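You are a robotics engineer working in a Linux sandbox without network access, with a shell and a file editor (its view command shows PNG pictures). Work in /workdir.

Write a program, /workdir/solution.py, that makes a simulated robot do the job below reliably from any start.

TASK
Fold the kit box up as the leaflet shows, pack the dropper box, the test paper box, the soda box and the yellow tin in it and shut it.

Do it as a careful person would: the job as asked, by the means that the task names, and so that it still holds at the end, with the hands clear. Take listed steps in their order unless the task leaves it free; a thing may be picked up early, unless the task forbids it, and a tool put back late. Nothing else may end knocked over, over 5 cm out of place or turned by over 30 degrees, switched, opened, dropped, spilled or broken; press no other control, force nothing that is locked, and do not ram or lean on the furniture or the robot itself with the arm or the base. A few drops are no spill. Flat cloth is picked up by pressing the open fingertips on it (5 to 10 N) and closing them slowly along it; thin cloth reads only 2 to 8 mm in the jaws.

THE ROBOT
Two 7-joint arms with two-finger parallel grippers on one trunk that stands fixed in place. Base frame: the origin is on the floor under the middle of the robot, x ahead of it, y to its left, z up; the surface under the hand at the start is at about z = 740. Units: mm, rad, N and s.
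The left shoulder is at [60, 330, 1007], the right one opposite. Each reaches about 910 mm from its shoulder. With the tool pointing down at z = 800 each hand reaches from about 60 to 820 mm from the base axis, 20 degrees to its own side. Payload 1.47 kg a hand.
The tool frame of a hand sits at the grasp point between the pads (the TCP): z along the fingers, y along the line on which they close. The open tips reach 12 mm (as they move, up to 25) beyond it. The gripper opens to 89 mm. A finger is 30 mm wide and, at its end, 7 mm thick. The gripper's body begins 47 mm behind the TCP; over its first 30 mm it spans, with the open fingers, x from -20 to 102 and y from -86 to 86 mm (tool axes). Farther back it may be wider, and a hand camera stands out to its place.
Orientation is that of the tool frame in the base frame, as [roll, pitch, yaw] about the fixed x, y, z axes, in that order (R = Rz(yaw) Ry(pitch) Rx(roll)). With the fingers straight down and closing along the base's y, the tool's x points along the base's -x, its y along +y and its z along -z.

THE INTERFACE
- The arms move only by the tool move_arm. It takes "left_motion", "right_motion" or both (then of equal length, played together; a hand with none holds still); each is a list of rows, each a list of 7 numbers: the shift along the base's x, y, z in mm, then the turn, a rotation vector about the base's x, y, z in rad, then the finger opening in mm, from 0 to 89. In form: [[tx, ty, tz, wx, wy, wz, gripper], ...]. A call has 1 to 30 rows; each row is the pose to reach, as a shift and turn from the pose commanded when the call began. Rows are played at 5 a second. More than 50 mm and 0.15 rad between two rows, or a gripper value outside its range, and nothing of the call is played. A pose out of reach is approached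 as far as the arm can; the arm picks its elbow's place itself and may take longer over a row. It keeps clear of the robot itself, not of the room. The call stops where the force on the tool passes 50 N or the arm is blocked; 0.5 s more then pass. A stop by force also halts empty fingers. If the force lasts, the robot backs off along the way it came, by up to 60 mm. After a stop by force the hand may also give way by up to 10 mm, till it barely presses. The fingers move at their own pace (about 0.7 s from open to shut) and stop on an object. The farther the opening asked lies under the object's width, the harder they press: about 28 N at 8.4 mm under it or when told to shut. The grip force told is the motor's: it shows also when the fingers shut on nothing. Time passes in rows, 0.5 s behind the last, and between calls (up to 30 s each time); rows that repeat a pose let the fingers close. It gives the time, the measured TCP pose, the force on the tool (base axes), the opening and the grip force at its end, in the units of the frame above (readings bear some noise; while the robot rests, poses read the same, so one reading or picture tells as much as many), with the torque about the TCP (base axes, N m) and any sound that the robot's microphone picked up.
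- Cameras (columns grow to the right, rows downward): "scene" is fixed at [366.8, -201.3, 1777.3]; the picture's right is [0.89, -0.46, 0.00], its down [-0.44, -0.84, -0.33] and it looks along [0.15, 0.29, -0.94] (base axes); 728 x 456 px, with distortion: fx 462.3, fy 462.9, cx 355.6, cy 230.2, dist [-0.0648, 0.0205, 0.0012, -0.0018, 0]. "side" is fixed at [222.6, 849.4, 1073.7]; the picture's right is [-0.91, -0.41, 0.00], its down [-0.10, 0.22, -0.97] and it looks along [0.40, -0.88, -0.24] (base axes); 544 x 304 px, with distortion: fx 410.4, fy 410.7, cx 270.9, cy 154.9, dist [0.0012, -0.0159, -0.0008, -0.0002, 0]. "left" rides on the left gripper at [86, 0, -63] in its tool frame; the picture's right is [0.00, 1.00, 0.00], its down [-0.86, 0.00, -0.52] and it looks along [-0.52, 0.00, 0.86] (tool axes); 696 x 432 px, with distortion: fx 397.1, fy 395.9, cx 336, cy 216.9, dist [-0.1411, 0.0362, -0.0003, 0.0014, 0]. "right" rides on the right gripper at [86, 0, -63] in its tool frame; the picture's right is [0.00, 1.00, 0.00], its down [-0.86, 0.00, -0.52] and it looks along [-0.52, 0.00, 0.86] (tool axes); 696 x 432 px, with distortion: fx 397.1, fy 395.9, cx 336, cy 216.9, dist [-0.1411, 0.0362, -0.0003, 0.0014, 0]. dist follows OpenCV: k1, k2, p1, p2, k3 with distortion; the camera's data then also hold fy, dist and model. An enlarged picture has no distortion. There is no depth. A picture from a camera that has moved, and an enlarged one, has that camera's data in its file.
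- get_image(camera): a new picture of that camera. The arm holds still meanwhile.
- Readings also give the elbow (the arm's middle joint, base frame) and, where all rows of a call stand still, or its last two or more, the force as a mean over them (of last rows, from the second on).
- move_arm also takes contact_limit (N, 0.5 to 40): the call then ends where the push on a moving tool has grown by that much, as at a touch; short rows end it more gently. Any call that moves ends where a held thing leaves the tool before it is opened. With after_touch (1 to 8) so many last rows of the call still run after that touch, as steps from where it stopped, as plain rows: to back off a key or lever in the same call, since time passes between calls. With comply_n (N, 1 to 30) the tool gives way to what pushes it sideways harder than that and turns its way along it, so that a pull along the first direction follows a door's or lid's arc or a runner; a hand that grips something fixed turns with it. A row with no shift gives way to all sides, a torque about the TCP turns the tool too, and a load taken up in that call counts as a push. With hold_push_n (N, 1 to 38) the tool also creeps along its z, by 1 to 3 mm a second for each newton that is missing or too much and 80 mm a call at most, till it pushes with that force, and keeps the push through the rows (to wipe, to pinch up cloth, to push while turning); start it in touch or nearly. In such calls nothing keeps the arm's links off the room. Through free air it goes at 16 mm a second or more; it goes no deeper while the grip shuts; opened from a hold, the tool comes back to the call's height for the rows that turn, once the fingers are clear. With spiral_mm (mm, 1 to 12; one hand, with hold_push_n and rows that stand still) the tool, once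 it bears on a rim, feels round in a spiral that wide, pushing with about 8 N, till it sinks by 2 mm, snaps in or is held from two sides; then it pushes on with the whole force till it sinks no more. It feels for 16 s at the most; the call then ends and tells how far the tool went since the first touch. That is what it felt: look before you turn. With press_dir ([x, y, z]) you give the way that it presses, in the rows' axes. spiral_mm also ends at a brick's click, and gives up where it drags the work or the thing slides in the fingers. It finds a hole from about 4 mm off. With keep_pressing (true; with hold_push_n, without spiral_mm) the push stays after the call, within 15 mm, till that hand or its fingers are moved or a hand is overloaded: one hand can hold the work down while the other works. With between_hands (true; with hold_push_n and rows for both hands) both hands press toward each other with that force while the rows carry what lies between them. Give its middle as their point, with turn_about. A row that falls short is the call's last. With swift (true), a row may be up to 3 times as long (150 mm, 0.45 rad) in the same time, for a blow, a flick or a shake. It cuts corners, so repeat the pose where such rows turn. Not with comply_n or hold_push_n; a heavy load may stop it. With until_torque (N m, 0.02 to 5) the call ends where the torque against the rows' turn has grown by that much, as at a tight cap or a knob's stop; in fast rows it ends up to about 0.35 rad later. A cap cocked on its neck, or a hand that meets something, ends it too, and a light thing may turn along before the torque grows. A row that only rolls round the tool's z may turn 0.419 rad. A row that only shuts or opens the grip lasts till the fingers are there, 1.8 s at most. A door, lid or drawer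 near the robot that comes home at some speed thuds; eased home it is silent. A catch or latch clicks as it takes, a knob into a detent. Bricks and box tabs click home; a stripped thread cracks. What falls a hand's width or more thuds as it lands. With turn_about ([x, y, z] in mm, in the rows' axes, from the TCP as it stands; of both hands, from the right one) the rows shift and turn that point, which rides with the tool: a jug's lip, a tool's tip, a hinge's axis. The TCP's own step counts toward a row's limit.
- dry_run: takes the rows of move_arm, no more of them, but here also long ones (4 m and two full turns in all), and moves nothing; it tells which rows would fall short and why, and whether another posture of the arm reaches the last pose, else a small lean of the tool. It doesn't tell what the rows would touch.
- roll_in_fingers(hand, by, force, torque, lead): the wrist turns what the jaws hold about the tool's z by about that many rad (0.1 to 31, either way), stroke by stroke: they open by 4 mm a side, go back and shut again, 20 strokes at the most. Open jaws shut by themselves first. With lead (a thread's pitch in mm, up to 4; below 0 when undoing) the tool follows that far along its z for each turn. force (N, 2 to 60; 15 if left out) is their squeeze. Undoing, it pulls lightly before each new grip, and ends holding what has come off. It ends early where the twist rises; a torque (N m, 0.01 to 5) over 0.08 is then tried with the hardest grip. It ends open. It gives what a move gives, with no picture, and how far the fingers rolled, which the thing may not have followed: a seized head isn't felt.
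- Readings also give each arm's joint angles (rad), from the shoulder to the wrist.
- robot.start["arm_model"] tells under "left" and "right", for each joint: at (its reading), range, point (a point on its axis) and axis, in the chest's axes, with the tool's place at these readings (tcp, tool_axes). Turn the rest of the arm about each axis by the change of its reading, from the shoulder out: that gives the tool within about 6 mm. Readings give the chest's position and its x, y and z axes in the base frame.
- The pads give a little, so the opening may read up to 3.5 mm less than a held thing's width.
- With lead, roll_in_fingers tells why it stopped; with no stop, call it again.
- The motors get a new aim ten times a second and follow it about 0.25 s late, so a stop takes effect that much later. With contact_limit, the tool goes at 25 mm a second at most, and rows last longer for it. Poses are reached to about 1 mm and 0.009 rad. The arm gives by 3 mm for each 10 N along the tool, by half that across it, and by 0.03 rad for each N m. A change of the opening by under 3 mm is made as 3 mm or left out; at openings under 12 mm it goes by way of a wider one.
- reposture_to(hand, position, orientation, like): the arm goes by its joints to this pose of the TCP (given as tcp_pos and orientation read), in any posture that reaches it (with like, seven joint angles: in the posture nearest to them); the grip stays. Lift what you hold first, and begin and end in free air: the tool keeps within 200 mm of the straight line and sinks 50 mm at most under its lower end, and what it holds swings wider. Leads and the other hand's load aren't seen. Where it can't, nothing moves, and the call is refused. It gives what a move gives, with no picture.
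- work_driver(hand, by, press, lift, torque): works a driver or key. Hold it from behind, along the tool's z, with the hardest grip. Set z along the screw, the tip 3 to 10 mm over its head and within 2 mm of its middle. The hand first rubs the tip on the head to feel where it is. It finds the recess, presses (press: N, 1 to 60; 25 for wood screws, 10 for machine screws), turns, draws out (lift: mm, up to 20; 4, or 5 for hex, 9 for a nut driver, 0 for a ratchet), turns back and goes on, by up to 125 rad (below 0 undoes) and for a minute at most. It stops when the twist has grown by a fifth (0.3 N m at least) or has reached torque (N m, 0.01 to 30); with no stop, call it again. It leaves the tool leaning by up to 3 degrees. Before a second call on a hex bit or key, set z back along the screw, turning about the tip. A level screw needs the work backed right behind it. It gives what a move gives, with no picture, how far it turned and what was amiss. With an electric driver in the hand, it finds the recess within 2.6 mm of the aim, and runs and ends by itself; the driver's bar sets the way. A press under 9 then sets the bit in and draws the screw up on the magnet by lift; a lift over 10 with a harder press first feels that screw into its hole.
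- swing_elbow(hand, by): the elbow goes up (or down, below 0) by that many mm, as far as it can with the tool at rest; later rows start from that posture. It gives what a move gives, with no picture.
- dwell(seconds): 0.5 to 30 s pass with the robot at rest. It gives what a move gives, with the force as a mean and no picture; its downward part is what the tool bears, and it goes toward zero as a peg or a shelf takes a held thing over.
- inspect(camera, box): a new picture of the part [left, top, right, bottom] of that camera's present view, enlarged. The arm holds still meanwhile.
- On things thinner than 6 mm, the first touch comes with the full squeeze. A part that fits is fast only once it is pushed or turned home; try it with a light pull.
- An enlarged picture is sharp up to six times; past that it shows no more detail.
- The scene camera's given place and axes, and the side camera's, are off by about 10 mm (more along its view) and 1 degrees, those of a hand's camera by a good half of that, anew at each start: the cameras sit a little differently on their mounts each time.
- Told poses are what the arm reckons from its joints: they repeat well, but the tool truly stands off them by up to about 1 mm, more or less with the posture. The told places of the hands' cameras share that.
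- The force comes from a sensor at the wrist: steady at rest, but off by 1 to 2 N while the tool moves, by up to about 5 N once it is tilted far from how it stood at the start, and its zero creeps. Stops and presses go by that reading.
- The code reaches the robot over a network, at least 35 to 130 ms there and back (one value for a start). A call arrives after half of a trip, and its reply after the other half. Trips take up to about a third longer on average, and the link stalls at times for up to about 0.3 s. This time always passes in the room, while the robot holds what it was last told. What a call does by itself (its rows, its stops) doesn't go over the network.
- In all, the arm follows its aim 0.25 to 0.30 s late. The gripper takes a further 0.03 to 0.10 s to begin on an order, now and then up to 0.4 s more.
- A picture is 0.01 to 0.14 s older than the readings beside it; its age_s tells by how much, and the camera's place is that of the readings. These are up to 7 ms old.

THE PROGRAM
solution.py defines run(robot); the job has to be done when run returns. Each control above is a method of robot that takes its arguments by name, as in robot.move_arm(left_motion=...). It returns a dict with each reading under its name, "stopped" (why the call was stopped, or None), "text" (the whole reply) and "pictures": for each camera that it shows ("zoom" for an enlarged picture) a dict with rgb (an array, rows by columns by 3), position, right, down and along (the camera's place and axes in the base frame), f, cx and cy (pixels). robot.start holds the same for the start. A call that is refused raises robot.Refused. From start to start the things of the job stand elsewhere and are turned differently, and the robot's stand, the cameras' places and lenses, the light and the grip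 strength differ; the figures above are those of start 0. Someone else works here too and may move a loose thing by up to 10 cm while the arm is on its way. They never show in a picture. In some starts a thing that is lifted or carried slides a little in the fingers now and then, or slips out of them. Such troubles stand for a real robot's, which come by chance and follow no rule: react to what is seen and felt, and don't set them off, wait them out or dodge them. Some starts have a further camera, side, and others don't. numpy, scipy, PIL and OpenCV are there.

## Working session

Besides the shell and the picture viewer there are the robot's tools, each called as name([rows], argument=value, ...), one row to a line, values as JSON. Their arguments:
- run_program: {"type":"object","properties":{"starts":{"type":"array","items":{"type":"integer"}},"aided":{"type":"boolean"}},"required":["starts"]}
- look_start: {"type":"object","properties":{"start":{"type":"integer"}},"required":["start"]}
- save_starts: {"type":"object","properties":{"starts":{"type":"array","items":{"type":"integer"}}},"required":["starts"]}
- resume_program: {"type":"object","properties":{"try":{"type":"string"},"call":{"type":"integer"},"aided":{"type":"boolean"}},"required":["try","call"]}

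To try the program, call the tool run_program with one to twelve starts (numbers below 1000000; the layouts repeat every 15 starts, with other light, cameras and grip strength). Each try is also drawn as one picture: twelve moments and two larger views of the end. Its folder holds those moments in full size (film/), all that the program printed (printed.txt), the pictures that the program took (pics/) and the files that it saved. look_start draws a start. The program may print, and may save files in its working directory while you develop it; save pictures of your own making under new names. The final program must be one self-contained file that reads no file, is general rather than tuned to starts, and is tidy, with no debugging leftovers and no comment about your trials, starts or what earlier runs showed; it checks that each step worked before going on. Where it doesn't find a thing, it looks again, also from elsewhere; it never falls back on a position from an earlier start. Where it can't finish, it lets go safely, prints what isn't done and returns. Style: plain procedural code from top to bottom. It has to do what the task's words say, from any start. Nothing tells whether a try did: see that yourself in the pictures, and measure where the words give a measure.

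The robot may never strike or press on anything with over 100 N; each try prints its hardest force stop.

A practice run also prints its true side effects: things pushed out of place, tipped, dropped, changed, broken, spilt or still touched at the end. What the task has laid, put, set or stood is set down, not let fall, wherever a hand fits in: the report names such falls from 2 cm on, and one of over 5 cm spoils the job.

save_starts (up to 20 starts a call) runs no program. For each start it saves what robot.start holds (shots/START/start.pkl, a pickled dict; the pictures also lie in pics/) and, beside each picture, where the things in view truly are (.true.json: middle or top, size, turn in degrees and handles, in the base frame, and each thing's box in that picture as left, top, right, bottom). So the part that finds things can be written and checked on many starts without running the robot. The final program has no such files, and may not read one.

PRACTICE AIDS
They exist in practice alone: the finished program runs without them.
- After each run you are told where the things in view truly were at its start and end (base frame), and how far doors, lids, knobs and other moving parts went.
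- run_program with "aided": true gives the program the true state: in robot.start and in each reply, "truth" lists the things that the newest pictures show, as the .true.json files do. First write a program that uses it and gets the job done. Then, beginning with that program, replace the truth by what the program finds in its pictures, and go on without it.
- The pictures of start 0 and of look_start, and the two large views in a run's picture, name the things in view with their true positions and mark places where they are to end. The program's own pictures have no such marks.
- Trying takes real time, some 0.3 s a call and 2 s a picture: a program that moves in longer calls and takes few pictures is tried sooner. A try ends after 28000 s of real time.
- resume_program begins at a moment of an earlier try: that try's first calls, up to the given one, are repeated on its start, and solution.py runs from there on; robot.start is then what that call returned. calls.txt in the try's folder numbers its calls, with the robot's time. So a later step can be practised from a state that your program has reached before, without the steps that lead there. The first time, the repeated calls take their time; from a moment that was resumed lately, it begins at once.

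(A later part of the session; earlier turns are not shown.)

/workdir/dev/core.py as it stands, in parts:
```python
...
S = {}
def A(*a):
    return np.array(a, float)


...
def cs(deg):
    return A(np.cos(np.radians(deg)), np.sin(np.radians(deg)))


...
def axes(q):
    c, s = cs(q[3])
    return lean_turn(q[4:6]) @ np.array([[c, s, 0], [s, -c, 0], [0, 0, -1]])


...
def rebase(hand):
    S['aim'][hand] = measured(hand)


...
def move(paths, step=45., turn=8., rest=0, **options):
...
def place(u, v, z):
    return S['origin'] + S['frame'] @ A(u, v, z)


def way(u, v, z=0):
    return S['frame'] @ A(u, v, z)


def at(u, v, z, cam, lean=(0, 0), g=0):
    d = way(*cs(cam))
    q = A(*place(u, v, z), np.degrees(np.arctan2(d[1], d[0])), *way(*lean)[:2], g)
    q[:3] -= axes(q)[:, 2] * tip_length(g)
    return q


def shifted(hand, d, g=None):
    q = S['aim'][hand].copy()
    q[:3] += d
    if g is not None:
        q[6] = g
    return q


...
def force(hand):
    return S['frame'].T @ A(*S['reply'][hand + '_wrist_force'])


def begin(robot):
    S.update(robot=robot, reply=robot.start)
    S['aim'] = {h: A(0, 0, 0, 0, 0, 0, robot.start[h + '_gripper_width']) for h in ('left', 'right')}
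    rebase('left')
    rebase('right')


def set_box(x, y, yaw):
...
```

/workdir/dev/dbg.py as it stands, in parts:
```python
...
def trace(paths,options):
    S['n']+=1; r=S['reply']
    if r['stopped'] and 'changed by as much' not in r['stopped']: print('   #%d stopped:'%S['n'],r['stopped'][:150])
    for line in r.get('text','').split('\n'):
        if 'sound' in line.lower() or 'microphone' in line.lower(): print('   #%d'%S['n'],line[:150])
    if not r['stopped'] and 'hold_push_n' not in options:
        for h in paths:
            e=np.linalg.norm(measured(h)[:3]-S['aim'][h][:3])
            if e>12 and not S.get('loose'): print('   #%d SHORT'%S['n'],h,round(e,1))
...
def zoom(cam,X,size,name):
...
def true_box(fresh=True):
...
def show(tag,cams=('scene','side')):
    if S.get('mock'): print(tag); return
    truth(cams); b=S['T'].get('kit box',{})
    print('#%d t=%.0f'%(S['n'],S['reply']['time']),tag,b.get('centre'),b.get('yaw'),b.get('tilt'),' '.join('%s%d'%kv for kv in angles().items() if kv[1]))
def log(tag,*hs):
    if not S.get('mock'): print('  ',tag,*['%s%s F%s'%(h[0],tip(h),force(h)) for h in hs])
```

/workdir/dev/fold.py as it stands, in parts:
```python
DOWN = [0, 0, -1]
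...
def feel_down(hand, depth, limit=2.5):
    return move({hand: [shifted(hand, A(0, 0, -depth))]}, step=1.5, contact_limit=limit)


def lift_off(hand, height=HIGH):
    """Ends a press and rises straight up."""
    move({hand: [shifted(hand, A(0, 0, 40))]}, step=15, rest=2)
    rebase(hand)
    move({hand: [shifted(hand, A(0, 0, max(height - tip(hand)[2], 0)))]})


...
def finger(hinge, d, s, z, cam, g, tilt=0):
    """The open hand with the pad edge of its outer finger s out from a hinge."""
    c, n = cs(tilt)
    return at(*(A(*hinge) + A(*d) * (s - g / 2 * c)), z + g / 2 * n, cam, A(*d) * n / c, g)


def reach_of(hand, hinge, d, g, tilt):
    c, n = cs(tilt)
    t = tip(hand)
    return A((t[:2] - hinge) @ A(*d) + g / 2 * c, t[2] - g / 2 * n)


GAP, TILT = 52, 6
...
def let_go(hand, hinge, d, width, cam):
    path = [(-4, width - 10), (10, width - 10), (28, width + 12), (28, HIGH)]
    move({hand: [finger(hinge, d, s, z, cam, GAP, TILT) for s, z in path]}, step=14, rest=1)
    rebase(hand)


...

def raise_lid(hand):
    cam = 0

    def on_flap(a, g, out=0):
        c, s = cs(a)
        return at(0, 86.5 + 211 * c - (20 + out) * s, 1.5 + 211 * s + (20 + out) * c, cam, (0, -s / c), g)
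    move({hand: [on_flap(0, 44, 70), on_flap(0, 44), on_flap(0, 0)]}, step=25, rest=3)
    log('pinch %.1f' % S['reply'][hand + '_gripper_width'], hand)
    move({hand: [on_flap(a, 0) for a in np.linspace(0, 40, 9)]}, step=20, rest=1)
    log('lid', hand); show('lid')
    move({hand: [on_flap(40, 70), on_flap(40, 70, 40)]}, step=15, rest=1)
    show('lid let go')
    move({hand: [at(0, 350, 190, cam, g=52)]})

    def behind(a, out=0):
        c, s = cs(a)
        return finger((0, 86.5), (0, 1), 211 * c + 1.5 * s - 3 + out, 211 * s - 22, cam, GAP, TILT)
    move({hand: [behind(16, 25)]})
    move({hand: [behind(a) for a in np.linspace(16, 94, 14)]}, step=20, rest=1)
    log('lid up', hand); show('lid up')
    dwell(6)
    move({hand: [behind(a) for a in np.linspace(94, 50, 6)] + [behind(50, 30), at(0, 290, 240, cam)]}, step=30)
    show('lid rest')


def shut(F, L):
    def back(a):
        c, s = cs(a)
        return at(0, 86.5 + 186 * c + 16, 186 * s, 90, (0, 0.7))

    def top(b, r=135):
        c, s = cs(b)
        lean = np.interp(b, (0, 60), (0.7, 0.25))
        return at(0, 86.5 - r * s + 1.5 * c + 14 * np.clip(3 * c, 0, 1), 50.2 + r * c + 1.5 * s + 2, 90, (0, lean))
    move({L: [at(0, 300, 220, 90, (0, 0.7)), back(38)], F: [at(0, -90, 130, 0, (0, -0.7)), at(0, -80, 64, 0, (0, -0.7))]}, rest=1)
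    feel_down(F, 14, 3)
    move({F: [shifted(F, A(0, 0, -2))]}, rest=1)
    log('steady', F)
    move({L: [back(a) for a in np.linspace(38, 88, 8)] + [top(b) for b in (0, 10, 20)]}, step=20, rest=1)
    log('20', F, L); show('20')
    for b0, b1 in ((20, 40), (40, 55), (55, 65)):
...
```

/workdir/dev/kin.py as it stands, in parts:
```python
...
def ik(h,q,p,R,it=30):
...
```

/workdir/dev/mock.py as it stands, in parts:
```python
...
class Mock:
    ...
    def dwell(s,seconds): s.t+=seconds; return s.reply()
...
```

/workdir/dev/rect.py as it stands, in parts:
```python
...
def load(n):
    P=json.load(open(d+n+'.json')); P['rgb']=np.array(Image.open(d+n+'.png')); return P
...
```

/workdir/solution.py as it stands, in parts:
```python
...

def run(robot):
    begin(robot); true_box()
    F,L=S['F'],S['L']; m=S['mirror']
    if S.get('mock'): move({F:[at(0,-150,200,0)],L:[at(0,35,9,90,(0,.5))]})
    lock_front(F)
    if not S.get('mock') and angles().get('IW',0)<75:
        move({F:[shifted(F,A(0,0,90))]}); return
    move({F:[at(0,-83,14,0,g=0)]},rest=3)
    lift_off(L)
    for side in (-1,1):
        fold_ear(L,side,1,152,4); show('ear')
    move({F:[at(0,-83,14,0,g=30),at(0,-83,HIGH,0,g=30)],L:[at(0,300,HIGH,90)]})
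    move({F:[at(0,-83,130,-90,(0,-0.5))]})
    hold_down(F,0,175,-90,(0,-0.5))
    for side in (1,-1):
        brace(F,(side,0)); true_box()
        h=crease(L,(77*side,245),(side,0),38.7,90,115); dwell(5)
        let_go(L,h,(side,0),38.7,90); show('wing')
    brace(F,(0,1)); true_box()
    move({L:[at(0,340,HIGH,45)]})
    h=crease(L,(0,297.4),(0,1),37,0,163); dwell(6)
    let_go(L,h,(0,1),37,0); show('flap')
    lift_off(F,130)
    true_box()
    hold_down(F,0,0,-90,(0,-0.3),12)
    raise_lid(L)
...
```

View /workdir/v/m.png

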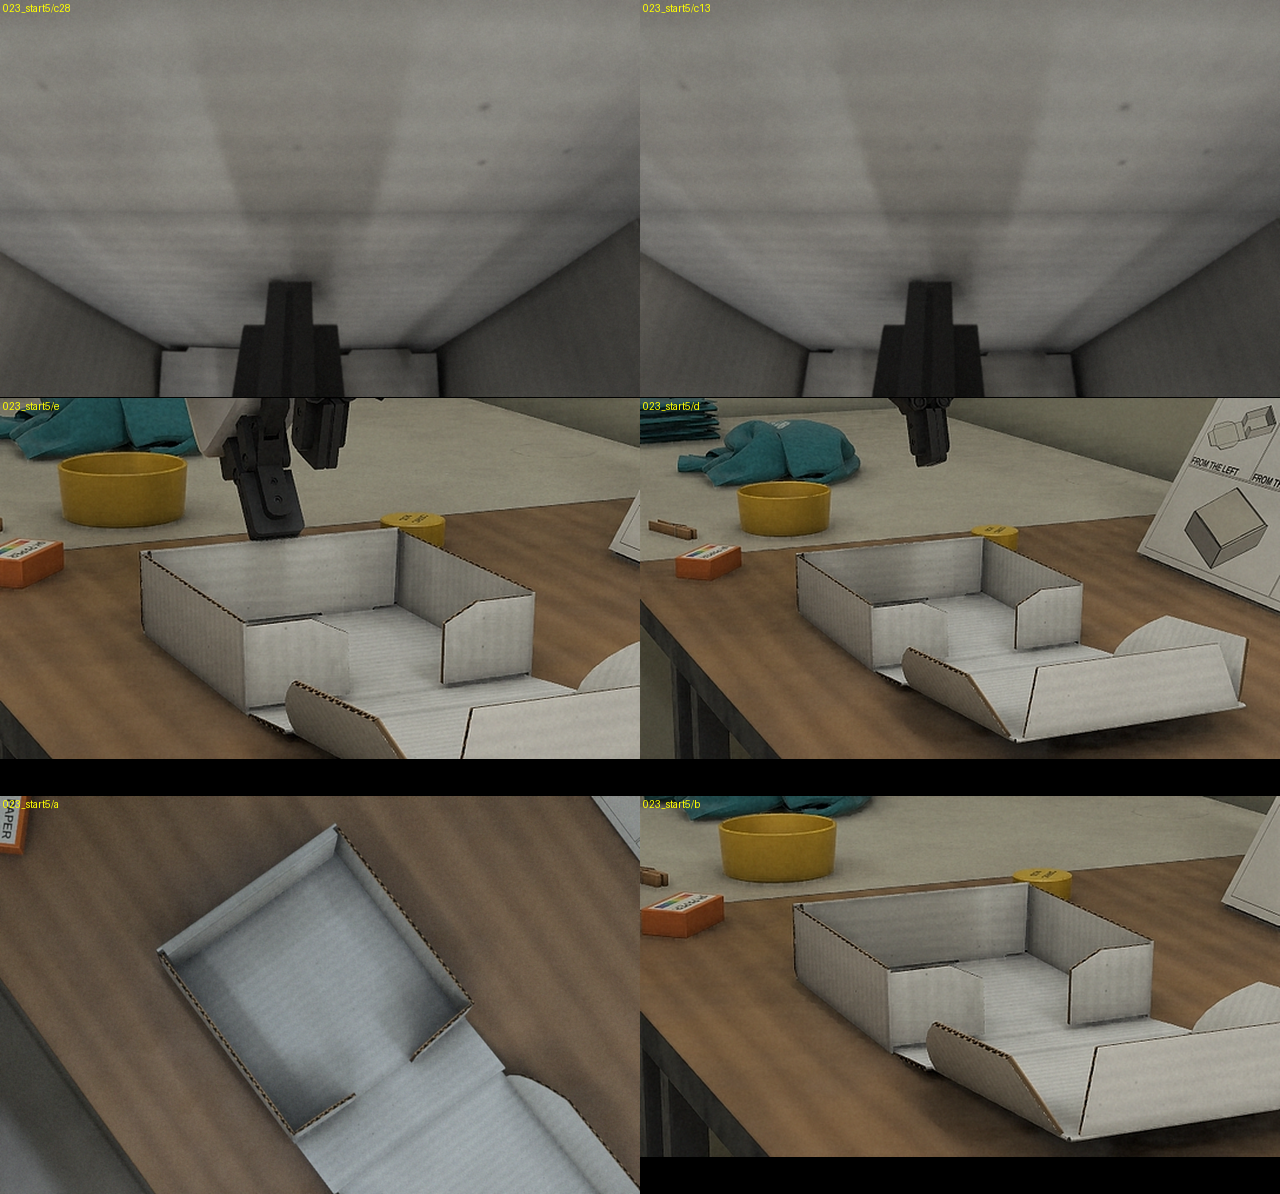

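```bash
cd /workdir
sed -n '100,145p;222,245p' runs/023_start5/calls.txt | cut -c1-200; python - <<'E'
import pickle
d=pickle.load(open('/workdir/shots/5/start.pkl','rb')); print([k for k in d]); print(d['text'][:1500])
E
```

```text
100 168.8 s get_image
101 173.3 s move_arm
102 173.4 s get_image
103 173.5 s get_image
104 174.7 s move_arm
105 176.0 s move_arm
106 176.1 s get_image
107 176.2 s get_image
108 177.9 s move_arm
109 182.7 s move_arm
110 182.8 s get_image
111 182.9 s get_image
112 185.0 s move_arm
113 185.1 s get_image
114 185.2 s get_image
115 187.8 s move_arm
116 187.9 s get_image
117 188.1 s get_image
118 190.3 s move_arm
119 190.4 s get_image
120 190.5 s get_image
121 190.6 s get_image
122 192.9 s move_arm
123 193.0 s get_image
124 193.1 s get_image
125 193.2 s get_image
126 195.0 s move_arm
127 195.1 s get_image
128 195.2 s get_image
129 195.3 s get_image
130 197.3 s move_arm
131 197.4 s get_image
132 197.5 s get_image
133 197.7 s get_image
134 199.4 s move_arm
135 199.5 s get_image
136 199.7 s get_image
137 201.1 s move_arm
138 201.2 s get_image
139 201.3 s get_image
140 201.4 s get_image
141 203.1 s move_arm
142 204.8 s move_arm
143 205.8 s move_arm
144 207.8 s move_arm
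145 212.3 s move_arm
222 329.7 s get_image
223 331.1 s move_arm
224 336.4 s move_arm
225 337.6 s move_arm
226 337.7 s get_image
227 337.8 s get_image
228 344.4 s dwell
229 347.3 s move_arm
230 347.4 s get_image
231 347.5 s get_image
232 349.1 s move_arm
233 350.4 s move_arm
234 350.5 s get_image
235 350.6 s get_image
236 352.7 s move_arm
237 354.9 s move_arm
238 356.5 s move_arm
239 359.6 s move_arm
240 363.0 s move_arm
241 363.1 s get_image
242 363.2 s get_image
243 365.6 s move_arm
244 365.8 s get_image
245 365.9 s get_image
['stopped', 'text', 'time', 'left_tcp_pos', 'left_orientation', 'left_wrist_force', 'left_ft_torque', 'left_gripper_width', 'left_gripper_force', 'left_joint angles', 'left_elbow', 'right_tcp_pos', 'right_orientation', 'right_wrist_force', 'right_ft_torque', 'right_gripper_width', 'right_gripper_force', 'right_joint angles', 'right_elbow', 'chest position', 'chest axes', 'pictures', 'arm_model']
time: 0.0
left_tcp_pos: [427.5, 176.8, 999.8]
left_orientation: [-3.142, 0.0, 3.141]
left_wrist_force: [0.0, 0.0, 0.0]
left_ft_torque: [0.0, 0.0, 0.0]
left_gripper_width: 88.7
left_gripper_force: 0.1
left_joint angles: [0.675, -0.267, -0.255, 2.215, -0.072, 1.187, -2.684]
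left_elbow: [45.9, 358.1, 1303.0]
right_tcp_pos: [425.3, -183.4, 1016.5]
right_orientation: [3.141, 0.002, -3.14]
right_wrist_force: [0.0, 0.0, 0.0]
right_ft_torque: [0.0, 0.0, 0.0]
right_gripper_width: 88.7
right_gripper_force: 0.0
right_joint angles: [1.424, -0.48, -0.873, 2.175, -0.375, 1.307, -2.431]
right_elbow: [84.0, -440.0, 1281.9]
chest position: [-0.1, -0.0, 1007.0]
chest axes: [[1.0, 0.0004, 0.0], [-0.0004, 1.0, 0.0], [0.0, 0.0, 1.0]]
```

```bash
cd /workdir && python - <<'E'
s=open('dev/dbg.py').read()
s=s.replace("""        if 'sound' in line.lower() or 'microphone' in line.lower(): print('   #%d'%S['n'],line[:150])""",
"""        if line.strip() and not line.startswith(('left_','right_','time','chest','stopped')) and line[:40] not in S.setdefault('said',set()):
            print('   #%d'%S['n'],line[:150])
            if 'click' not in line and 'thud' not in line: S['said'].add(line[:40])""")
open('dev/dbg.py','w').write(s)
s=open('dev/fold.py').read()
a=s.index("def raise_lid")
new='''def raise_lid(hand):
    cam = 0

    def on_flap(a, g, out=0):
        c, s = cs(a)
        c2, s2 = cs(min(a, 20 + a / 3))
        return at(0, 86.5 + 211 * c - (20 + out) * s2, 1.5 + 211 * s + (20 + out) * c2, cam, (0, -s2 / c2), g)
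    move({hand: [on_flap(0, 44, 70), on_flap(0, 44), on_flap(0, 0)]}, step=25, rest=3)
    log('pinch %.1f' % S['reply'][hand + '_gripper_width'], hand)
    move({hand: [on_flap(a, 0) for a in np.linspace(0, 55, 12)]}, step=20, rest=1)
    log('lid', hand); show('lid')
    move({hand: [on_flap(a, 0) for a in np.linspace(55, 25, 5)]}, step=20, rest=1)
    move({hand: [on_flap(25, 70), on_flap(25, 70, 40)]}, step=15, rest=1)
    show('lid let go')
    move({hand: [at(0, 340, 160, cam, g=52)]})

    def behind(a, out=0):
        c, s = cs(a)
        return finger((0, 86.5), (0, 1), 211 * c + 1.5 * s - 2 + out, max(211 * s - 22, 4), cam, GAP, TILT)
    move({hand: [behind(6, 75), behind(6, 20)]})
    move({hand: [behind(a) for a in np.linspace(6, 40, 8)]}, step=20, rest=1)
    log('lid 40', hand); show('lid 40')
    move({hand: [behind(a) for a in np.linspace(40, 96, 10)]}, step=20, rest=1)
    log('lid up', hand); show('lid up')
    dwell(8)
    move({hand: [behind(a) for a in np.linspace(94, 40, 6)] + [behind(40, 30), at(0, 290, 240, cam)]}, step=30)
    show('lid rest')


def shut(F, L):
    def back(a):
        c, s = cs(a)
        return at(0, 86.5 + 186 * c + 16, 186 * s, 90, (0, 0.7))

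    def top(b, r=135):
        c, s = cs(b)
        lean = np.interp(b, (0, 60), (0.7, 0.25))
        return at(0, 86.5 - r * s + 1.5 * c + 14 * np.clip(3 * c, 0, 1), 50.2 + r * c + 1.5 * s + 2, 90, (0, lean))
    move({L: [at(0, 340, 220, 90, (0, 0.7)), at(0, 330, 100, 90, (0, 0.7)), back(25)]}, rest=1)
    move({L: [back(a) for a in np.linspace(25, 88, 8)] + [top(b) for b in (0, 10, 20)]}, step=20, rest=1)
    log('20', F, L); show('20')
    for b0, b1 in ((20, 40), (40, 55), (55, 65)):
        move({L: [top(b) for b in np.linspace(b0, b1, 4)[1:]]}, step=12, rest=1)
        log(b1, F, L); show(b1)
    zoom('side', place(0, 0, 50), 200, 'e')
    move({F: [at(0, -84, 72, 0, (0, -0.7))]}, step=10, rest=1)
    rebase(F)
    move({F: [at(0, -100, 66, 0, (0, -0.7)), at(0, -106, 50, 0, (0, -0.7)), at(0, -100, 30, 0, (0, -0.7))]}, step=10)
    for b0, b1 in ((65, 74), (74, 80), (80, 86), (86, 92), (92, 96)):
        move({L: [top(b) for b in np.linspace(b0, b1, 3)[1:]]}, step=6, rest=1)
        log(b1, F, L); show(b1)
        if force(L)[2] > 15: break
    zoom('side', place(0, 0, 50), 200, 'f')
    dwell(10)
    move({L: [shifted(L, A(0, 0, 100))], F: [at(0, -160, 130, 0)]}, step=20)
    show('shut?'); dwell(20); show('shut?')
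'''
open('dev/fold.py','w').write(s[:a]+new)
open('dev/x3.py','w').write('''

def run(robot):
    begin(robot); true_box()
    F,L=S['F'],S['L']; m=S['mirror']
    if S.get('mock'): move({F:[at(0,175,130,-90,(0,-.5))],L:[at(0,330,95,0)]})
    lean=(0,-0.7)
    move({F:[at(0,-80,130,0,lean),at(0,-80,64,0,lean)]},rest=1)
    feel_down(F,14,3); log('top',F)
    move({F:[S['aim'][F]]},rest=5,hold_push_n=15,keep_pressing=True,press_dir=DOWN)
    log('top',F); show('seated?')
    raise_lid(L)
    true_box()
    zoom('side',place(0,60,60),260,'d')
    shut(F,L)
    move({F:[at(0,-250,200,0)],L:[at(0,300,200,90)]})
    zoom('scene',place(0,0,20),300,'a'); zoom('side',place(0,0,20),220,'b')
''')
E
cat dev/core.py dev/dbg.py dev/fold.py dev/x3.py > solution.py; python dev/mock.py 600 -1 | grep call
```

```text
time 107.6000000000003 calls 28
```

resume_program(try="023_start5", call=233, aided=true)

```text
start 5: the program ran to its end; ended at 467 s after 74 calls; force stops 0; side effects: none; picture: runs/024_start5/film.png
truly, at the start (base frame, mm): kit box middle [631.0, 114.0, 741.0], turned -177.0 degrees; dropper box middle [666.0, -342.0, 750.0], turned -174.0 degrees; kit box inside top [631.0, 112.0, 743.0], turned -177.0 degrees; test paper box middle [488.0, 331.0, 749.0], turned -132.0 degrees; soda box middle [462.0, -425.0, 750.0], turned -86.0 degrees; yellow tin middle [768.0, 315.0, 749.0], turned -132.0 degrees; kit box right front ear middle [520.0, 221.0, 741.0], turned to -0.0 degrees (shut 90.0, open 0.0); kit box right side middle [525.0, 109.0, 741.0], turned to 0.0 degrees (shut 90.0, open 0.0); kit box right lid wing middle [545.0, -110.0, 741.0], turned to 0.0 degrees (shut 90.0, open 0.0); kit box front wall middle [625.0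, 224.0, 741.0], turned to -0.0 degrees (shut 90.0, open 0.0); kit box right back ear middle [530.0, -1.0, 741.0], turned to 0.0 degrees (shut 90.0, open 0.0); kit box wall top middle [624.0, 252.0, 741.0], turned to -0.0 degrees (shut 90.0, open 0.0); kit box inner wall middle [623.0, 279.0, 741.0], turned to 0.0 degrees (shut 90.0, open 0.0); kit box lid flap middle [646.0, -203.0, 741.0], turned to 0.0 degrees (shut 90.0, open 0.0); kit box lid middle [641.0, -102.0, 741.0], turned to 0.0 degrees (shut 90.0, open 0.0); kit box back wall middle [636.0, 3.0, 741.0], turned to -0.0 degrees (shut 90.0, open 0.0)
truly, at the end (base frame, mm): kit box middle [603.0, 183.0, 741.0], turned 178.0 degrees; dropper box middle [666.0, -342.0, 750.0], turned -174.0 degrees; kit box inside top [603.0, 181.0, 743.0], turned 178.0 degrees; test paper box middle [488.0, 331.0, 749.0], turned -132.0 degrees; soda box middle [462.0, -425.0, 750.0], turned -86.0 degrees; yellow tin middle [768.0, 315.0, 749.0], turned -132.0 degrees; kit box lid flap middle [593.0, -108.0, 793.0], turned to 95.0 degrees (shut 90.0, open 0.0); kit box wall top middle [607.0, 266.0, 789.0], turned to 94.0 degrees (shut 90.0, open 0.0); peg pot middle [610.0, 491.0, 760.0], turned -90.0 degrees; kit box left lid wing middle [681.0, -36.0, 779.0], turned to 62.9 degrees (shut 90.0, open 0.0); kit box lid middle [596.0, -32.0, 762.0], turned to -2.4 degrees (shut 90.0, open 0.0); kit box front wall middle [607.0, 269.0, 766.0], turned to 89.4 degrees (shut 90.0, open 0.0); kit box right lid wing middle [510.0, -29.0, 779.0], turned to 62.6 degrees (shut 90.0, open 0.0); kit box inner wall middle [606.0, 262.0, 765.0], turned to 85.1 degrees (shut 90.0, open 0.0); kit box right front ear middle [554.0, 268.0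, 766.0], turned to 89.6 degrees (shut 90.0, open 0.0); kit box left front ear middle [659.0, 264.0, 766.0], turned to 89.6 degrees (shut 90.0, open 0.0)
truly, parts that move: kit box right front ear turns from 90 (shut) to 0 (open) degrees: -0 at the start, -0 to 106.6 on the way, 89.6 at the end; kit box right side turns from 90 (shut) to 0 (open) degrees: 0 at the start, 0 to 90.1 on the way, 89.8 at the end; kit box right lid wing turns from 90 (shut) to 0 (open) degrees: 0 at the start, 0 to 108.9 on the way, 62.6 at the end; kit box front wall turns from 90 (shut) to 0 (open) degrees: -0 at the start, -0 to 91 on the way, 89.4 at the end; kit box right back ear turns from 90 (shut) to 0 (open) degrees: 0 at the start, -1 to 150.9 on the way, 87.6 at the end; kit box wall top turns from 90 (shut) to 0 (open) degrees: -0 at the start, -0 to 97.1 on the way, 94 at the end; kit box inner wall turns from 90 (shut) to 0 (open) degrees: 0 at the start, 0 to 108.8 on the way, 85.1 at the end; kit box lid flap turns from 90 (shut) to 0 (open) degrees: 0 at the start, 0 to 160.4 on the way, 95 at the end
lid r[ -1.  195.1 189.3] F[-1.4  1.1  1.1]
#11 t=366 lid [600.0, 74.0, 742.0] 180.0 0 sL89 fR90 fL90 FW90 WT81 IW98 LID14 FL70 wR63 wL63
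#15 t=371 lid let go [601.0, 74.0, 741.0] 180.0 0 sR89 sL89 fR90 fL90 FW90 WT81 IW98 LID-1 FL90 wR63
   lid 40 r[ -0.3 221.4 115.7] F[-0.3 -0.1  0.1]
#20 t=379 lid 40 [604.0, 149.0, 741.0] 179.0 0 sR89 sL89 fR90 fL90 bR88 bL85 FW89 WT84 IW96 FL95
   lid up r[  0.1  38.  190.3] F[-0.3  0.1  0.3]
#23 t=384 lid up [604.0, 149.0, 741.0] 179.0 0 sR89 sL89 fR90 fL90 bR88 bL85 FW89 WT84 IW96 BW11
#27 t=397 lid rest [604.0, 149.0, 741.0] 179.0 0 sR89 sL89 fR90 fL90 bR88 bL85 FW89 WT84 IW96 BW11
   20 l[-5.1 -4.2 29.8] F[-1.4 -0.2  2.7] r[ -0.6  55.8 179.6] F[-0.5  0.5  0.4]
#35 t=407 20 [604.0, 149.0, 741.0] 179.0 0 sR89 sL89 fR90 fL90 bR88 bL85 FW89 WT84 IW96 BW11
   40 l[-5.1 -4.2 29.8] F[-1.1 -0.1  2.3] r[  0.4  14.8 156. ] F[-0.5  0.2  0. ]
#38 t=409 40 [604.0, 149.0, 741.0] 179.0 0 sR89 sL89 fR90 fL90 bR88 bL85 FW89 WT84 IW96 BW11
   55 l[-5.  -5.9 30. ] F[ 0.1 -2.5  1.7] r[  1.4  -7.1 135.6] F[-2.5  5.   6.5]
#41 t=411 55 [605.0, 151.0, 742.0] 179.0 0 sR89 sL89 fR90 fL90 bR88 bL85 FW89 WT84 IW96 BW11
   #42 SHORT right 18.5
   65 l[ -3.4 -18.6  28.5] F[  0.1 -15.3   0.1] r[  6.8 -14.4 126.5] F[-2.7 15.  19.1]
#44 t=413 65 [605.0, 154.0, 763.0] 179.0 14 sR89 sL89 fR90 fL90 bR88 bL85 FW89 WT87 IW92 BW11
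   #46 SHORT left 25.7
   #47 SHORT left 22.0
   74 l[   4.1 -103.7   51.3] F[-10.8  -3.3  34.5] r[ -0.2 -30.8  91.1] F[-0.2  0.3  0.5]
#50 t=421 74 [607.0, 175.0, 741.0] 178.0 0 sR90 sL90 fR91 fL91 bR88 bL85 FW91 WT93 IW86 BW10
   80 l[   4.2 -103.6   51.2] F[-10.5  -3.1  34.3] r[  0.5 -38.3  76.4] F[-0.2  0.3  0.4]
#53 t=423 80 [607.0, 175.0, 741.0] 178.0 0 sR90 sL90 fR91 fL91 bR88 bL85 FW91 WT94 IW85 BW10
   86 l[   4.1 -103.5   51.1] F[-10.1  -2.9  34.1] r[  0.2 -45.1  63.7] F[-0.3  0.   0.4]
#56 t=425 86 [608.0, 175.0, 741.0] 178.0 0 sR90 sL90 fR91 fL91 bR88 bL85 FW91 WT94 IW85 BW10
   92 l[   4.2 -103.5   51.1] F[-9.8 -2.8 33.8] r[ -0.1 -48.8  49.5] F[0.  0.1 0.5]
#59 t=427 92 [608.0, 175.0, 741.0] 178.0 0 sR90 sL90 fR91 fL91 bR88 bL85 FW91 WT94 IW85 BW10
   96 l[   4.3 -103.4   51.1] F[-9.5 -3.  33.7] r[ -0.6 -47.6  40. ] F[-0.4  0.   0.6]
#62 t=428 96 [608.0, 175.0, 741.0] 178.0 0 sR90 sL90 fR91 fL91 bR88 bL85 FW91 WT94 IW85 BW10
#67 t=443 shut? [603.0, 183.0, 741.0] 178.0 0 sR90 sL90 fR90 fL90 bR88 bL85 FW89 WT94 IW85 BW11
#70 t=464 shut? [603.0, 183.0, 741.0] 178.0 0 sR90 sL90 fR90 fL90 bR88 bL85 FW89 WT94 IW85 BW11
```

```bash
cd /workdir && head -12 runs/024_start5/printed.txt
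```

```text
   #3 left joints allow a turn about the tool's z of: [2.618, -3.665]
   top l[  1.1 -79.4  54.5] F[-0.6 -0.4  0.3]
   #5 heard: click, click
   top l[  2.  -78.9  53. ] F[-6.6 -1.  15. ]
#7 t=359 seated? [599.0, 74.0, 741.0] 180.0 0 sR89 sL89 fR90 fL90 FW90 WT81 IW98 FL95 wL63
   #8 right joints allow a turn about the tool's z of: [3.491, -3.84]
   pinch 2.9 r[ -0.5 297.4  21.6] F[0.4 0.2 0.2]
   lid r[ -1.  195.1 189.3] F[-1.4  1.1  1.1]
#11 t=366 lid [600.0, 74.0, 742.0] 180.0 0 sL89 fR90 fL90 FW90 WT81 IW98 LID14 FL70 wR63 wL63
#15 t=371 lid let go [601.0, 74.0, 741.0] 180.0 0 sR89 sL89 fR90 fL90 FW90 WT81 IW98 LID-1 FL90 wR63
   lid 40 r[ -0.3 221.4 115.7] F[-0.3 -0.1  0.1]
#20 t=379 lid 40 [604.0, 149.0, 741.0] 179.0 0 sR89 sL89 fR90 fL90 bR88 bL85 FW89 WT84 IW96 FL95
```

View /workdir/runs/024_start5/film.png

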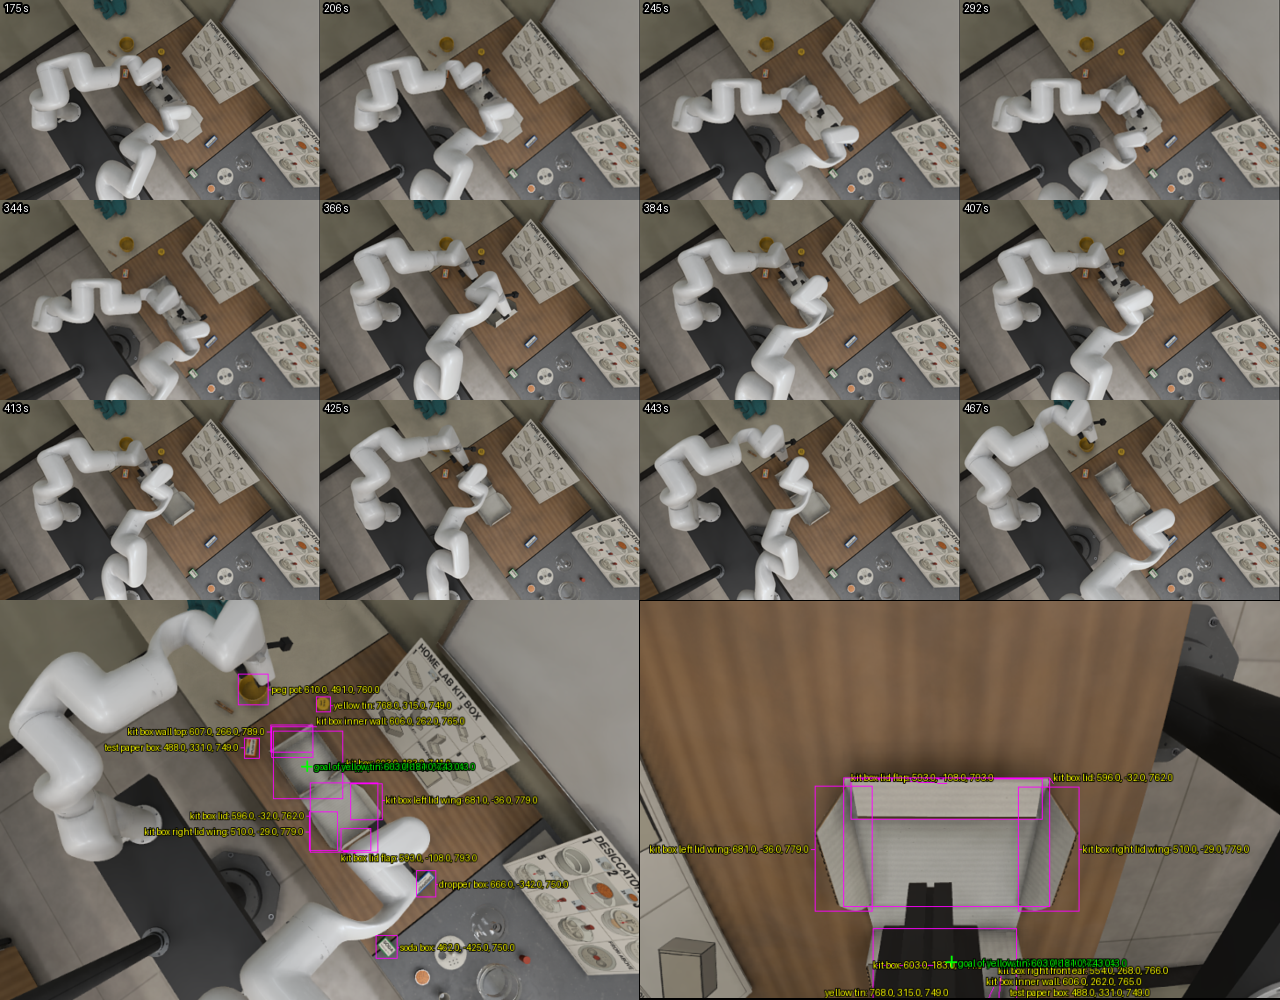

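```bash
cd /workdir
python - <<'E'
s=open('dev/fold.py').read()
a=s.index("def raise_lid")
new='''def raise_lid(hand):
    cam = 0

    def on_flap(a, g, out=0):
        c, s = cs(a)
        c2, s2 = cs(min(a, 30 + a / 3))
        return at(0, 86.5 + 211 * c - (20 + out) * s2, 1.5 + 211 * s + (20 + out) * c2, cam, (0, -s2 / c2), g)
    move({hand: [on_flap(0, 60, 70), on_flap(0, 60), on_flap(0, 0)]}, step=25, rest=3)
    log('pinch %.1f' % S['reply'][hand + '_gripper_width'], hand)
    move({hand: [on_flap(a, 0) for a in np.linspace(0, 90, 16)]}, step=20, rest=1)
    log('lid', hand); show('lid')
    move({hand: [on_flap(a, 0) for a in np.linspace(90, 42, 7)]}, step=20, rest=1)
    move({hand: [on_flap(42, 70), on_flap(42, 70, 60)]}, step=15, rest=1)
    show('lid let go')
    move({hand: [at(0, 290, 260, cam, g=0)]})


def against(point, normal, lean):
    """The shut hand, leaning toward the lid's end, with a corner of its tip on a plane."""
    x = A(1, -lean) / np.hypot(1, lean)
    v, z = A(*point) + 15 * x * np.clip(4 * (x @ normal), -1, 1)
    return at(0, v, z, 90, (0, lean))


def shut(F, L):
    def back(a, r=180):
        c, s = cs(a)
        return against((86.5 + r * c + 1.5 * s, 1.5 + r * s - 1.5 * c), A(s, -c), 0.7) if a > 55 else \\
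            against((86.5 + r * c + 1.5 * s, 1.5 + r * s - 1.5 * c), A(1, 0), 0.7)

    def top(b, r=132):
        c, s = cs(b)
        return against((86.5 - r * s + 1.5 * c, 49.8 + r * c + 1.5 * s), A(c, s), np.interp(b, (0, 60), (0.7, 0.25)))
    move({L: [at(0, 340, 240, 90, (0, 0.7)), at(0, 330, 70, 90, (0, 0.7)), back(20)]}, rest=1)
    move({L: [back(a) for a in np.linspace(20, 88, 8)] + [top(b) for b in (0, 10, 20)]}, step=20, rest=1)
    log('20', F, L); show('20')
    for b0, b1 in ((20, 40), (40, 55), (55, 65), (65, 73), (73, 81)):
        move({L: [top(b) for b in np.linspace(b0, b1, 4)[1:]]}, step=12, rest=1)
        log(b1, F, L); show(b1)
        zoom('side', place(0, 0, 70), 180, 'e%d' % b1)
        if force(L)[2] > 12: return
    move({F: [shifted(F, way(0, -8, 14))]}, step=5, rest=1)
    rebase(F)
    move({F: [at(0, -120, 90, 0, (0, -0.7))]}, step=10)
    for b0, b1 in ((81, 86), (86, 90), (90, 92), (92, 94)):
        move({L: [top(b) for b in np.linspace(b0, b1, 3)[1:]]}, step=6, rest=1)
        log(b1, F, L); show(b1)
        if force(L)[2] > 10: break
    zoom('side', place(0, 0, 50), 200, 'f')
    dwell(10)
    move({L: [shifted(L, A(0, 0, 100))], F: [at(0, -160, 130, 0)]}, step=20)
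    show('shut?'); dwell(20); show('shut?')
'''
open('dev/fold.py','w').write(s[:a]+new)
open('dev/x3.py','w').write('''

def run(robot):
    begin(robot); true_box()
    F,L=S['F'],S['L']; m=S['mirror']
    if S.get('mock'): move({F:[at(0,175,9,-90,(0,-.5))],L:[finger((0,297.4),(0,1),-25,11,0,GAP,TILT)]})
    print(reach_of(L,(0,297.4),(0,1),GAP,TILT))
    move({L:[shifted(L,A(0,0,-7))]},step=1.5,rest=2); log('flat',L); show('flat')
    dwell(10)
    let_go(L,(0,297.4),(0,1),37,0); show('flap')
    lift_off(F,130)
    lean=(0,-0.7)
    move({F:[at(0,-77,130,0,lean),at(0,-77,64,0,lean)]},rest=1)
    feel_down(F,14,3); log('top',F)
    move({F:[S['aim'][F]]},rest=5,hold_push_n=20,keep_pressing=True,press_dir=DOWN)
    log('top',F); show('seated?'); print(S['reply'].get('heard'))
    true_box()
    raise_lid(L)
    true_box()
    zoom('side',place(0,60,60),260,'d')
    shut(F,L)
    move({F:[shifted(F,A(0,0,100))],L:[shifted(L,A(0,0,100))]})
    move({F:[at(0,-250,200,0)],L:[at(0,300,200,90)]})
    zoom('scene',place(0,0,20),300,'a'); zoom('side',place(0,0,20),220,'b')
''')
E
cat dev/core.py dev/dbg.py dev/fold.py dev/x3.py > solution.py; python dev/mock.py 600 -1 | grep call;  python dev/mock.py 600 1 | grep call
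```

```text
    call 11 CLEAR 9 (l51 r46 row29) REACH 61 right row29
    call 12 CLEAR -1 (l51 r46 row1) REACH 69 right row0
    call 13 CLEAR -1 (l51 r46 row0) REACH 69 right row0
    call 22 CLEAR 16 (l12 r0 row2)
    call 23 CLEAR 16 (l12 r0 row0)
    call 29 CLEAR 16 (l18 r44 row5)
    call 30 CLEAR 16 (l18 r44 row0)
time 111.00000000000041 calls 31
    call 11 CLEAR 8 (l46 r51 row29) REACH 61 left row29
    call 12 CLEAR -2 (l46 r51 row1) REACH 69 left row1
    call 13 CLEAR -2 (l46 r51 row0) REACH 69 left row0
    call 22 CLEAR 16 (l0 r31 row2)
    call 23 CLEAR 16 (l0 r31 row0)
    call 29 CLEAR 16 (l44 r37 row5)
    call 30 CLEAR 16 (l44 r37 row0)
time 111.00000000000041 calls 31
```

```bash
cd /workdir && cat > /tmp/t1.py <<'E'
import sys; sys.path.insert(0,'/workdir/dev'); sys.path.insert(0,'/workdir')
import numpy as np, mock, solution as s
from kin import ik
for xc in (560,612):
  s.S.clear(); s.S.update(mock=1,n=0); s.set_box(xc,-73,0); R=mock.Mock(); s.begin(R)
  s.move({'left':[s.at(0,297,100,0)]})
  q0=R.q['left'].copy()
  for a in (50,60,70,80,90):
    out=[]
    for t in (15,20,25,30,35,40,45,50):
        c,n=s.cs(a); c2,s2=s.cs(t)
        q=s.at(0,86.5+211*c-20*s2,1.5+211*n+20*c2,0,(0,-s2/c2),0)
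        qq=q0.copy()
        for k in range(3): qq,ep,er=ik('left',qq,q[:3],s.axes(q))
        out.append(round(ep+100*er))
    print(xc,a,out)
E
python /tmp/t1.py
```

```text
560 50 [0, 0, 1, 0, 0, 0, 0, 0]
560 60 [0, 0, 0, 0, 0, 0, 0, 0]
560 70 [0, 0, 0, 0, 0, 0, 0, 0]
560 80 [0, 0, 0, 0, 0, 0, 6, 23]
560 90 [0, 0, 0, 0, 12, 25, 29, 39]
612 50 [0, 0, 0, 0, 0, 0, 0, 0]
612 60 [0, 0, 0, 0, 0, 0, 0, 1]
612 70 [0, 0, 0, 0, 0, 6, 18, 20]
612 80 [0, 0, 0, 13, 29, 26, 37, 40]
612 90 [0, 11, 31, 27, 37, 44, 55, 64]
```

```bash
cd /workdir && python - <<'E'
s=open('dev/fold.py').read()
s=s.replace("c2, s2 = cs(min(a, 30 + a / 3))","c2, s2 = cs(min(a, 38))")
s=s.replace("np.linspace(0, 90, 16)]}, step=20, rest=1)\n    log('lid', hand)","np.linspace(0, 64, 12)]}, step=20, rest=5)\n    log('lid', hand)")
s=s.replace("np.linspace(90, 42, 7)]","np.linspace(64, 24, 7)]").replace("[on_flap(42, 70), on_flap(42, 70, 60)]","[on_flap(24, 70), on_flap(24, 70, 60)]")
s=s.replace("""    move({hand: [at(0, 290, 260, cam, g=0)]})
""","""    move({hand: [at(0, 320, 200, cam, g=0)]})
""")
a=s.index("def shut"); b=s.index("    log('20', F, L)")
s=s[:a]+'''def behind_lid(a, r=185):
    c, s = cs(a)
    return against((86.5 + r * c + 1.5 * s, max(1.5 + r * s - 1.5 * c, 22)), A(1, 0), 0.7)


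def on_lid(b, r=132):
    c, s = cs(b)
    return against((86.5 - r * s + 1.5 * c, 49.8 + r * c + 1.5 * s), A(c, s), np.interp(b, (0, 60), (0.7, 0.25)))


def stand_lid(L):
    move({L: [at(0, 345, 200, 90, (0, 0.7)), at(0, 335, 40, 90, (0, 0.7)), at(0, 325, 15, 90, (0, 0.7))]}, rest=1)
    move({L: [behind_lid(6, 205), behind_lid(12, 200), behind_lid(22, 195)]}, step=8, rest=1)
    log('22', L); show('22')
    move({L: [behind_lid(a, np.interp(a, (22, 60), (195, 180))) for a in np.linspace(22, 94, 10)]}, step=20, rest=1)
    log('94', L); show('94')
    dwell(6)
    move({L: [behind_lid(a) for a in np.linspace(94, 25, 8)]}, step=25, rest=1)
    show('rest')


def shut(F, L):
    back, top = behind_lid, on_lid
    move({L: [back(a) for a in np.linspace(25, 88, 8)] + [top(b) for b in (0, 10, 20)]}, step=20, rest=1)
'''+s[b:]
open('dev/fold.py','w').write(s)
s=open('dev/x3.py').read()
s=s.replace("    true_box()\n    zoom('side',place(0,60,60)","    true_box()\n    stand_lid(L); true_box()\n    zoom('side',place(0,60,60)")
open('dev/x3.py','w').write(s)
E
cat dev/core.py dev/dbg.py dev/fold.py dev/x3.py > solution.py; python dev/mock.py 610 -1 | grep call
```

```text
    call 24 CLEAR 16 (l12 r0 row2)
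    call 25 CLEAR 16 (l12 r0 row0)
    call 31 CLEAR 16 (l18 r44 row5)
    call 32 CLEAR 16 (l18 r44 row0)
time 126.2000000000005 calls 33
```

resume_program(try="023_start5", call=227, aided=true)

```text
start 5: the program ran to its end; ended at 471 s after 94 calls; force stops 1, the hardest at 50 N; side effects: none; picture: runs/025_start5/film.png
truly, at the start (base frame, mm): kit box middle [631.0, 114.0, 741.0], turned -177.0 degrees; dropper box middle [666.0, -342.0, 750.0], turned -174.0 degrees; kit box inside top [631.0, 112.0, 743.0], turned -177.0 degrees; test paper box middle [488.0, 331.0, 749.0], turned -132.0 degrees; soda box middle [462.0, -425.0, 750.0], turned -86.0 degrees; yellow tin middle [768.0, 315.0, 749.0], turned -132.0 degrees; kit box right front ear middle [520.0, 221.0, 741.0], turned to -0.0 degrees (shut 90.0, open 0.0); kit box right side middle [525.0, 109.0, 741.0], turned to 0.0 degrees (shut 90.0, open 0.0); kit box right lid wing middle [545.0, -110.0, 741.0], turned to 0.0 degrees (shut 90.0, open 0.0); kit box front wall middle [625.0, 224.0, 741.0], turned to -0.0 degrees (shut 90.0, open 0.0); kit box right back ear middle [530.0, -1.0, 741.0], turned to 0.0 degrees (shut 90.0, open 0.0); kit box wall top middle [624.0, 252.0, 741.0], turned to -0.0 degrees (shut 90.0, open 0.0); kit box inner wall middle [623.0, 279.0, 741.0], turned to 0.0 degrees (shut 90.0, open 0.0); kit box lid flap middle [646.0, -203.0, 741.0], turned to 0.0 degrees (shut 90.0, open 0.0); kit box lid middle [641.0, -102.0, 741.0], turned to 0.0 degrees (shut 90.0, open 0.0); kit box back wall middle [636.0, 3.0, 741.0], turned to -0.0 degrees (shut 90.0, open 0.0)
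truly, at the end (base frame, mm): kit box middle [606.0, 86.0, 741.0], turned -178.0 degrees; dropper box middle [666.0, -342.0, 750.0], turned -174.0 degrees; kit box inside top [607.0, 84.0, 743.0], turned -178.0 degrees; test paper box middle [488.0, 331.0, 749.0], turned -132.0 degrees; soda box middle [462.0, -425.0, 750.0], turned -86.0 degrees; yellow tin middle [768.0, 315.0, 749.0], turned -132.0 degrees; kit box wall top middle [604.0, 169.0, 789.0], turned to 91.3 degrees (shut 90.0, open 0.0); kit box lid middle [610.0, -13.0, 858.0], turned to 53.4 degrees (shut 90.0, open 0.0); kit box front wall middle [603.0, 172.0, 766.0], turned to 89.4 degrees (shut 90.0, open 0.0); kit box inner wall middle [604.0, 165.0, 766.0], turned to 87.9 degrees (shut 90.0, open 0.0); kit box right lid wing middle [514.0, -16.0, 861.0], turned to -2.0 degrees (shut 90.0, open 0.0); kit box left front ear middle [656.0, 171.0, 766.0], turned to 89.6 degrees (shut 90.0, open 0.0); kit box lid flap middle [609.0, 23.0, 928.0], turned to 103.0 degrees (shut 90.0, open 0.0); kit box right front ear middle [551.0, 167.0, 766.0], turned to 89.6 degrees (shut 90.0, open 0.0); kit box left lid wing middle [705.0, -10.0, 861.0], turned to -1.9 degrees (shut 90.0, open 0.0); peg pot middle [610.0, 491.0, 760.0], turned -90.0 degrees
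truly, parts that move: kit box right front ear turns from 90 (shut) to 0 (open) degrees: -0 at the start, -0 to 106.6 on the way, 89.6 at the end; kit box right side turns from 90 (shut) to 0 (open) degrees: 0 at the start, 0 to 90.1 on the way, 89.2 at the end; kit box right lid wing turns from 90 (shut) to 0 (open) degrees: 0 at the start, -20.1 to 108.9 on the way, -2 at the end; kit box front wall turns from 90 (shut) to 0 (open) degrees: -0 at the start, -0 to 91 on the way, 89.4 at the end; kit box right back ear turns from 90 (shut) to 0 (open) degrees: 0 at the start, -1 to 150.9 on the way, 87.8 at the end; kit box wall top turns from 90 (shut) to 0 (open) degrees: -0 at the start, -0 to 97.1 on the way, 91.3 at the end; kit box inner wall turns from 90 (shut) to 0 (open) degrees: 0 at the start, 0 to 108.8 on the way, 87.9 at the end; kit box lid flap turns from 90 (shut) to 0 (open) degrees: 0 at the start, 0 to 172 on the way, 103 at the end
22 [602.0, 74.0, 741.0] 180.0 0 sL89 fR90 fL90 FW90 WT92 IW88 FL91 wR63 wL63
   94 r[  0.1  87.6 172.4] F[-0.4  1.   0.4]
#36 t=397 94 [602.0, 74.0, 742.0] 180.0 1 sL89 fR90 fL90 FW90 WT92 IW87 LID9 FL91 wR63 wL63
#40 t=408 rest [602.0, 74.0, 741.0] 180.0 0 sR90 sL90 fR90 fL90 FW90 WT92 IW87 FL91 wR63
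   20 l[  4.8 -75.6  51.5] F[-1.7 -0.3 19.3] r[  0.1  56.3 166.7] F[-1.1  1.   0.9]
#47 t=413 20 [603.0, 74.0, 742.0] 180.0 0 sR90 sL90 fR90 fL90 FW90 WT92 IW87 LID19 FL91 wR63
   40 l[  4.9 -75.6  51.5] F[-1.4  0.1 19.3] r[ -0.1  17.  145.2] F[-0.7  0.7  0.8]
#50 t=416 40 [603.0, 74.0, 742.0] 180.0 0 sL90 fR90 fL90 FW90 WT92 IW87 LID39 FL91 wR63 wL63
   55 l[  7.  -78.3  51.7] F[ 0.3 -2.3 19. ] r[  0.7  -5.3 123.5] F[-0.2  2.   1.7]
#54 t=418 55 [607.0, 77.0, 741.0] -179.0 0 sL90 fR90 fL90 FW90 WT92 IW87 LID53 FL91 wR40 wL40
   65 l[  7.  -78.1  51.6] F[-0.5 -2.1 20.8] r[  0.3 -19.9 104.5] F[0.  2.6 1.8]
#58 t=420 65 [607.0, 77.0, 742.0] -179.0 0 sL90 fR90 fL90 FW90 WT92 IW87 LID63 FL91 wR23 wL23
   73 l[  7.  -78.4  51.5] F[ 1.1 -1.8 19. ] r[  0.5 -36.3  90. ] F[-0.5  1.2  2.4]
#62 t=422 73 [607.0, 77.0, 741.0] -179.0 0 sR90 fR90 fL90 FW90 WT94 IW85 LID71 FL111 wR12 wL12
   81 l[  6.9 -78.4  51.3] F[ 1.  -2.  18.7] r[  1.7 -45.3  75.9] F[-1.2  5.   5.6]
#66 t=423 81 [607.0, 77.0, 741.0] -179.0 0 sR90 fR90 fL90 FW90 WT94 IW85 LID79 FL127 wR2 wL2
   #68 stopped: stopped in row 3 (left hand): the force on the tool passed its limit at 50 N (the readings are from after the stop); the commanded pose is now the mea
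   #68 stops so far: 1, the hardest at 50 N
   86 l[  -0.6 -118.9   88.7] F[-0.5 -0.2 -0.4] r[  2.  -51.7  67.3] F[0.1 1.6 4.1]
#72 t=428 86 [607.0, 82.0, 741.0] -178.0 0 sR90 sL90 fR90 fL90 FW89 WT95 IW84 LID83 wR-6 wL-6
   90 l[  -0.6 -118.9   88.7] F[-0.8  0.  -0.5] r[  2.1 -56.1  58.5] F[-0.6  1.   3.7]
#75 t=430 90 [607.0, 86.0, 741.0] -178.0 0 sR90 sL90 fR90 fL90 FW89 WT95 IW85 LID88 wR-16 wL-16
   92 l[  -0.6 -118.9   88.8] F[-0.6 -0.2 -0.6] r[  2.9 -57.   54.7] F[-0.8  1.1  3.8]
#78 t=431 92 [608.0, 87.0, 741.0] -178.0 0 sR90 sL90 fR90 fL90 FW89 WT94 IW85 LID89 wR-20 wL-20
   94 l[  -0.6 -118.9   88.8] F[-0.6 -0.1 -0.6] r[  3.1 -57.1  54.5] F[-2.4  2.4 12.9]
#81 t=433 94 [608.0, 87.0, 741.0] -178.0 0 sR89 sL89 fR90 fL90 FW89 WT93 IW86 LID89 wR-20 wL-20
#86 t=446 shut? [606.0, 86.0, 741.0] -178.0 0 sR89 sL89 fR90 fL90 FW89 WT91 IW88 LID53 FL103 wR-2
#89 t=467 shut? [606.0, 86.0, 741.0] -178.0 0 sR89 sL89 fR90 fL90 FW89 WT91 IW88 LID53 FL103 wR-2
```

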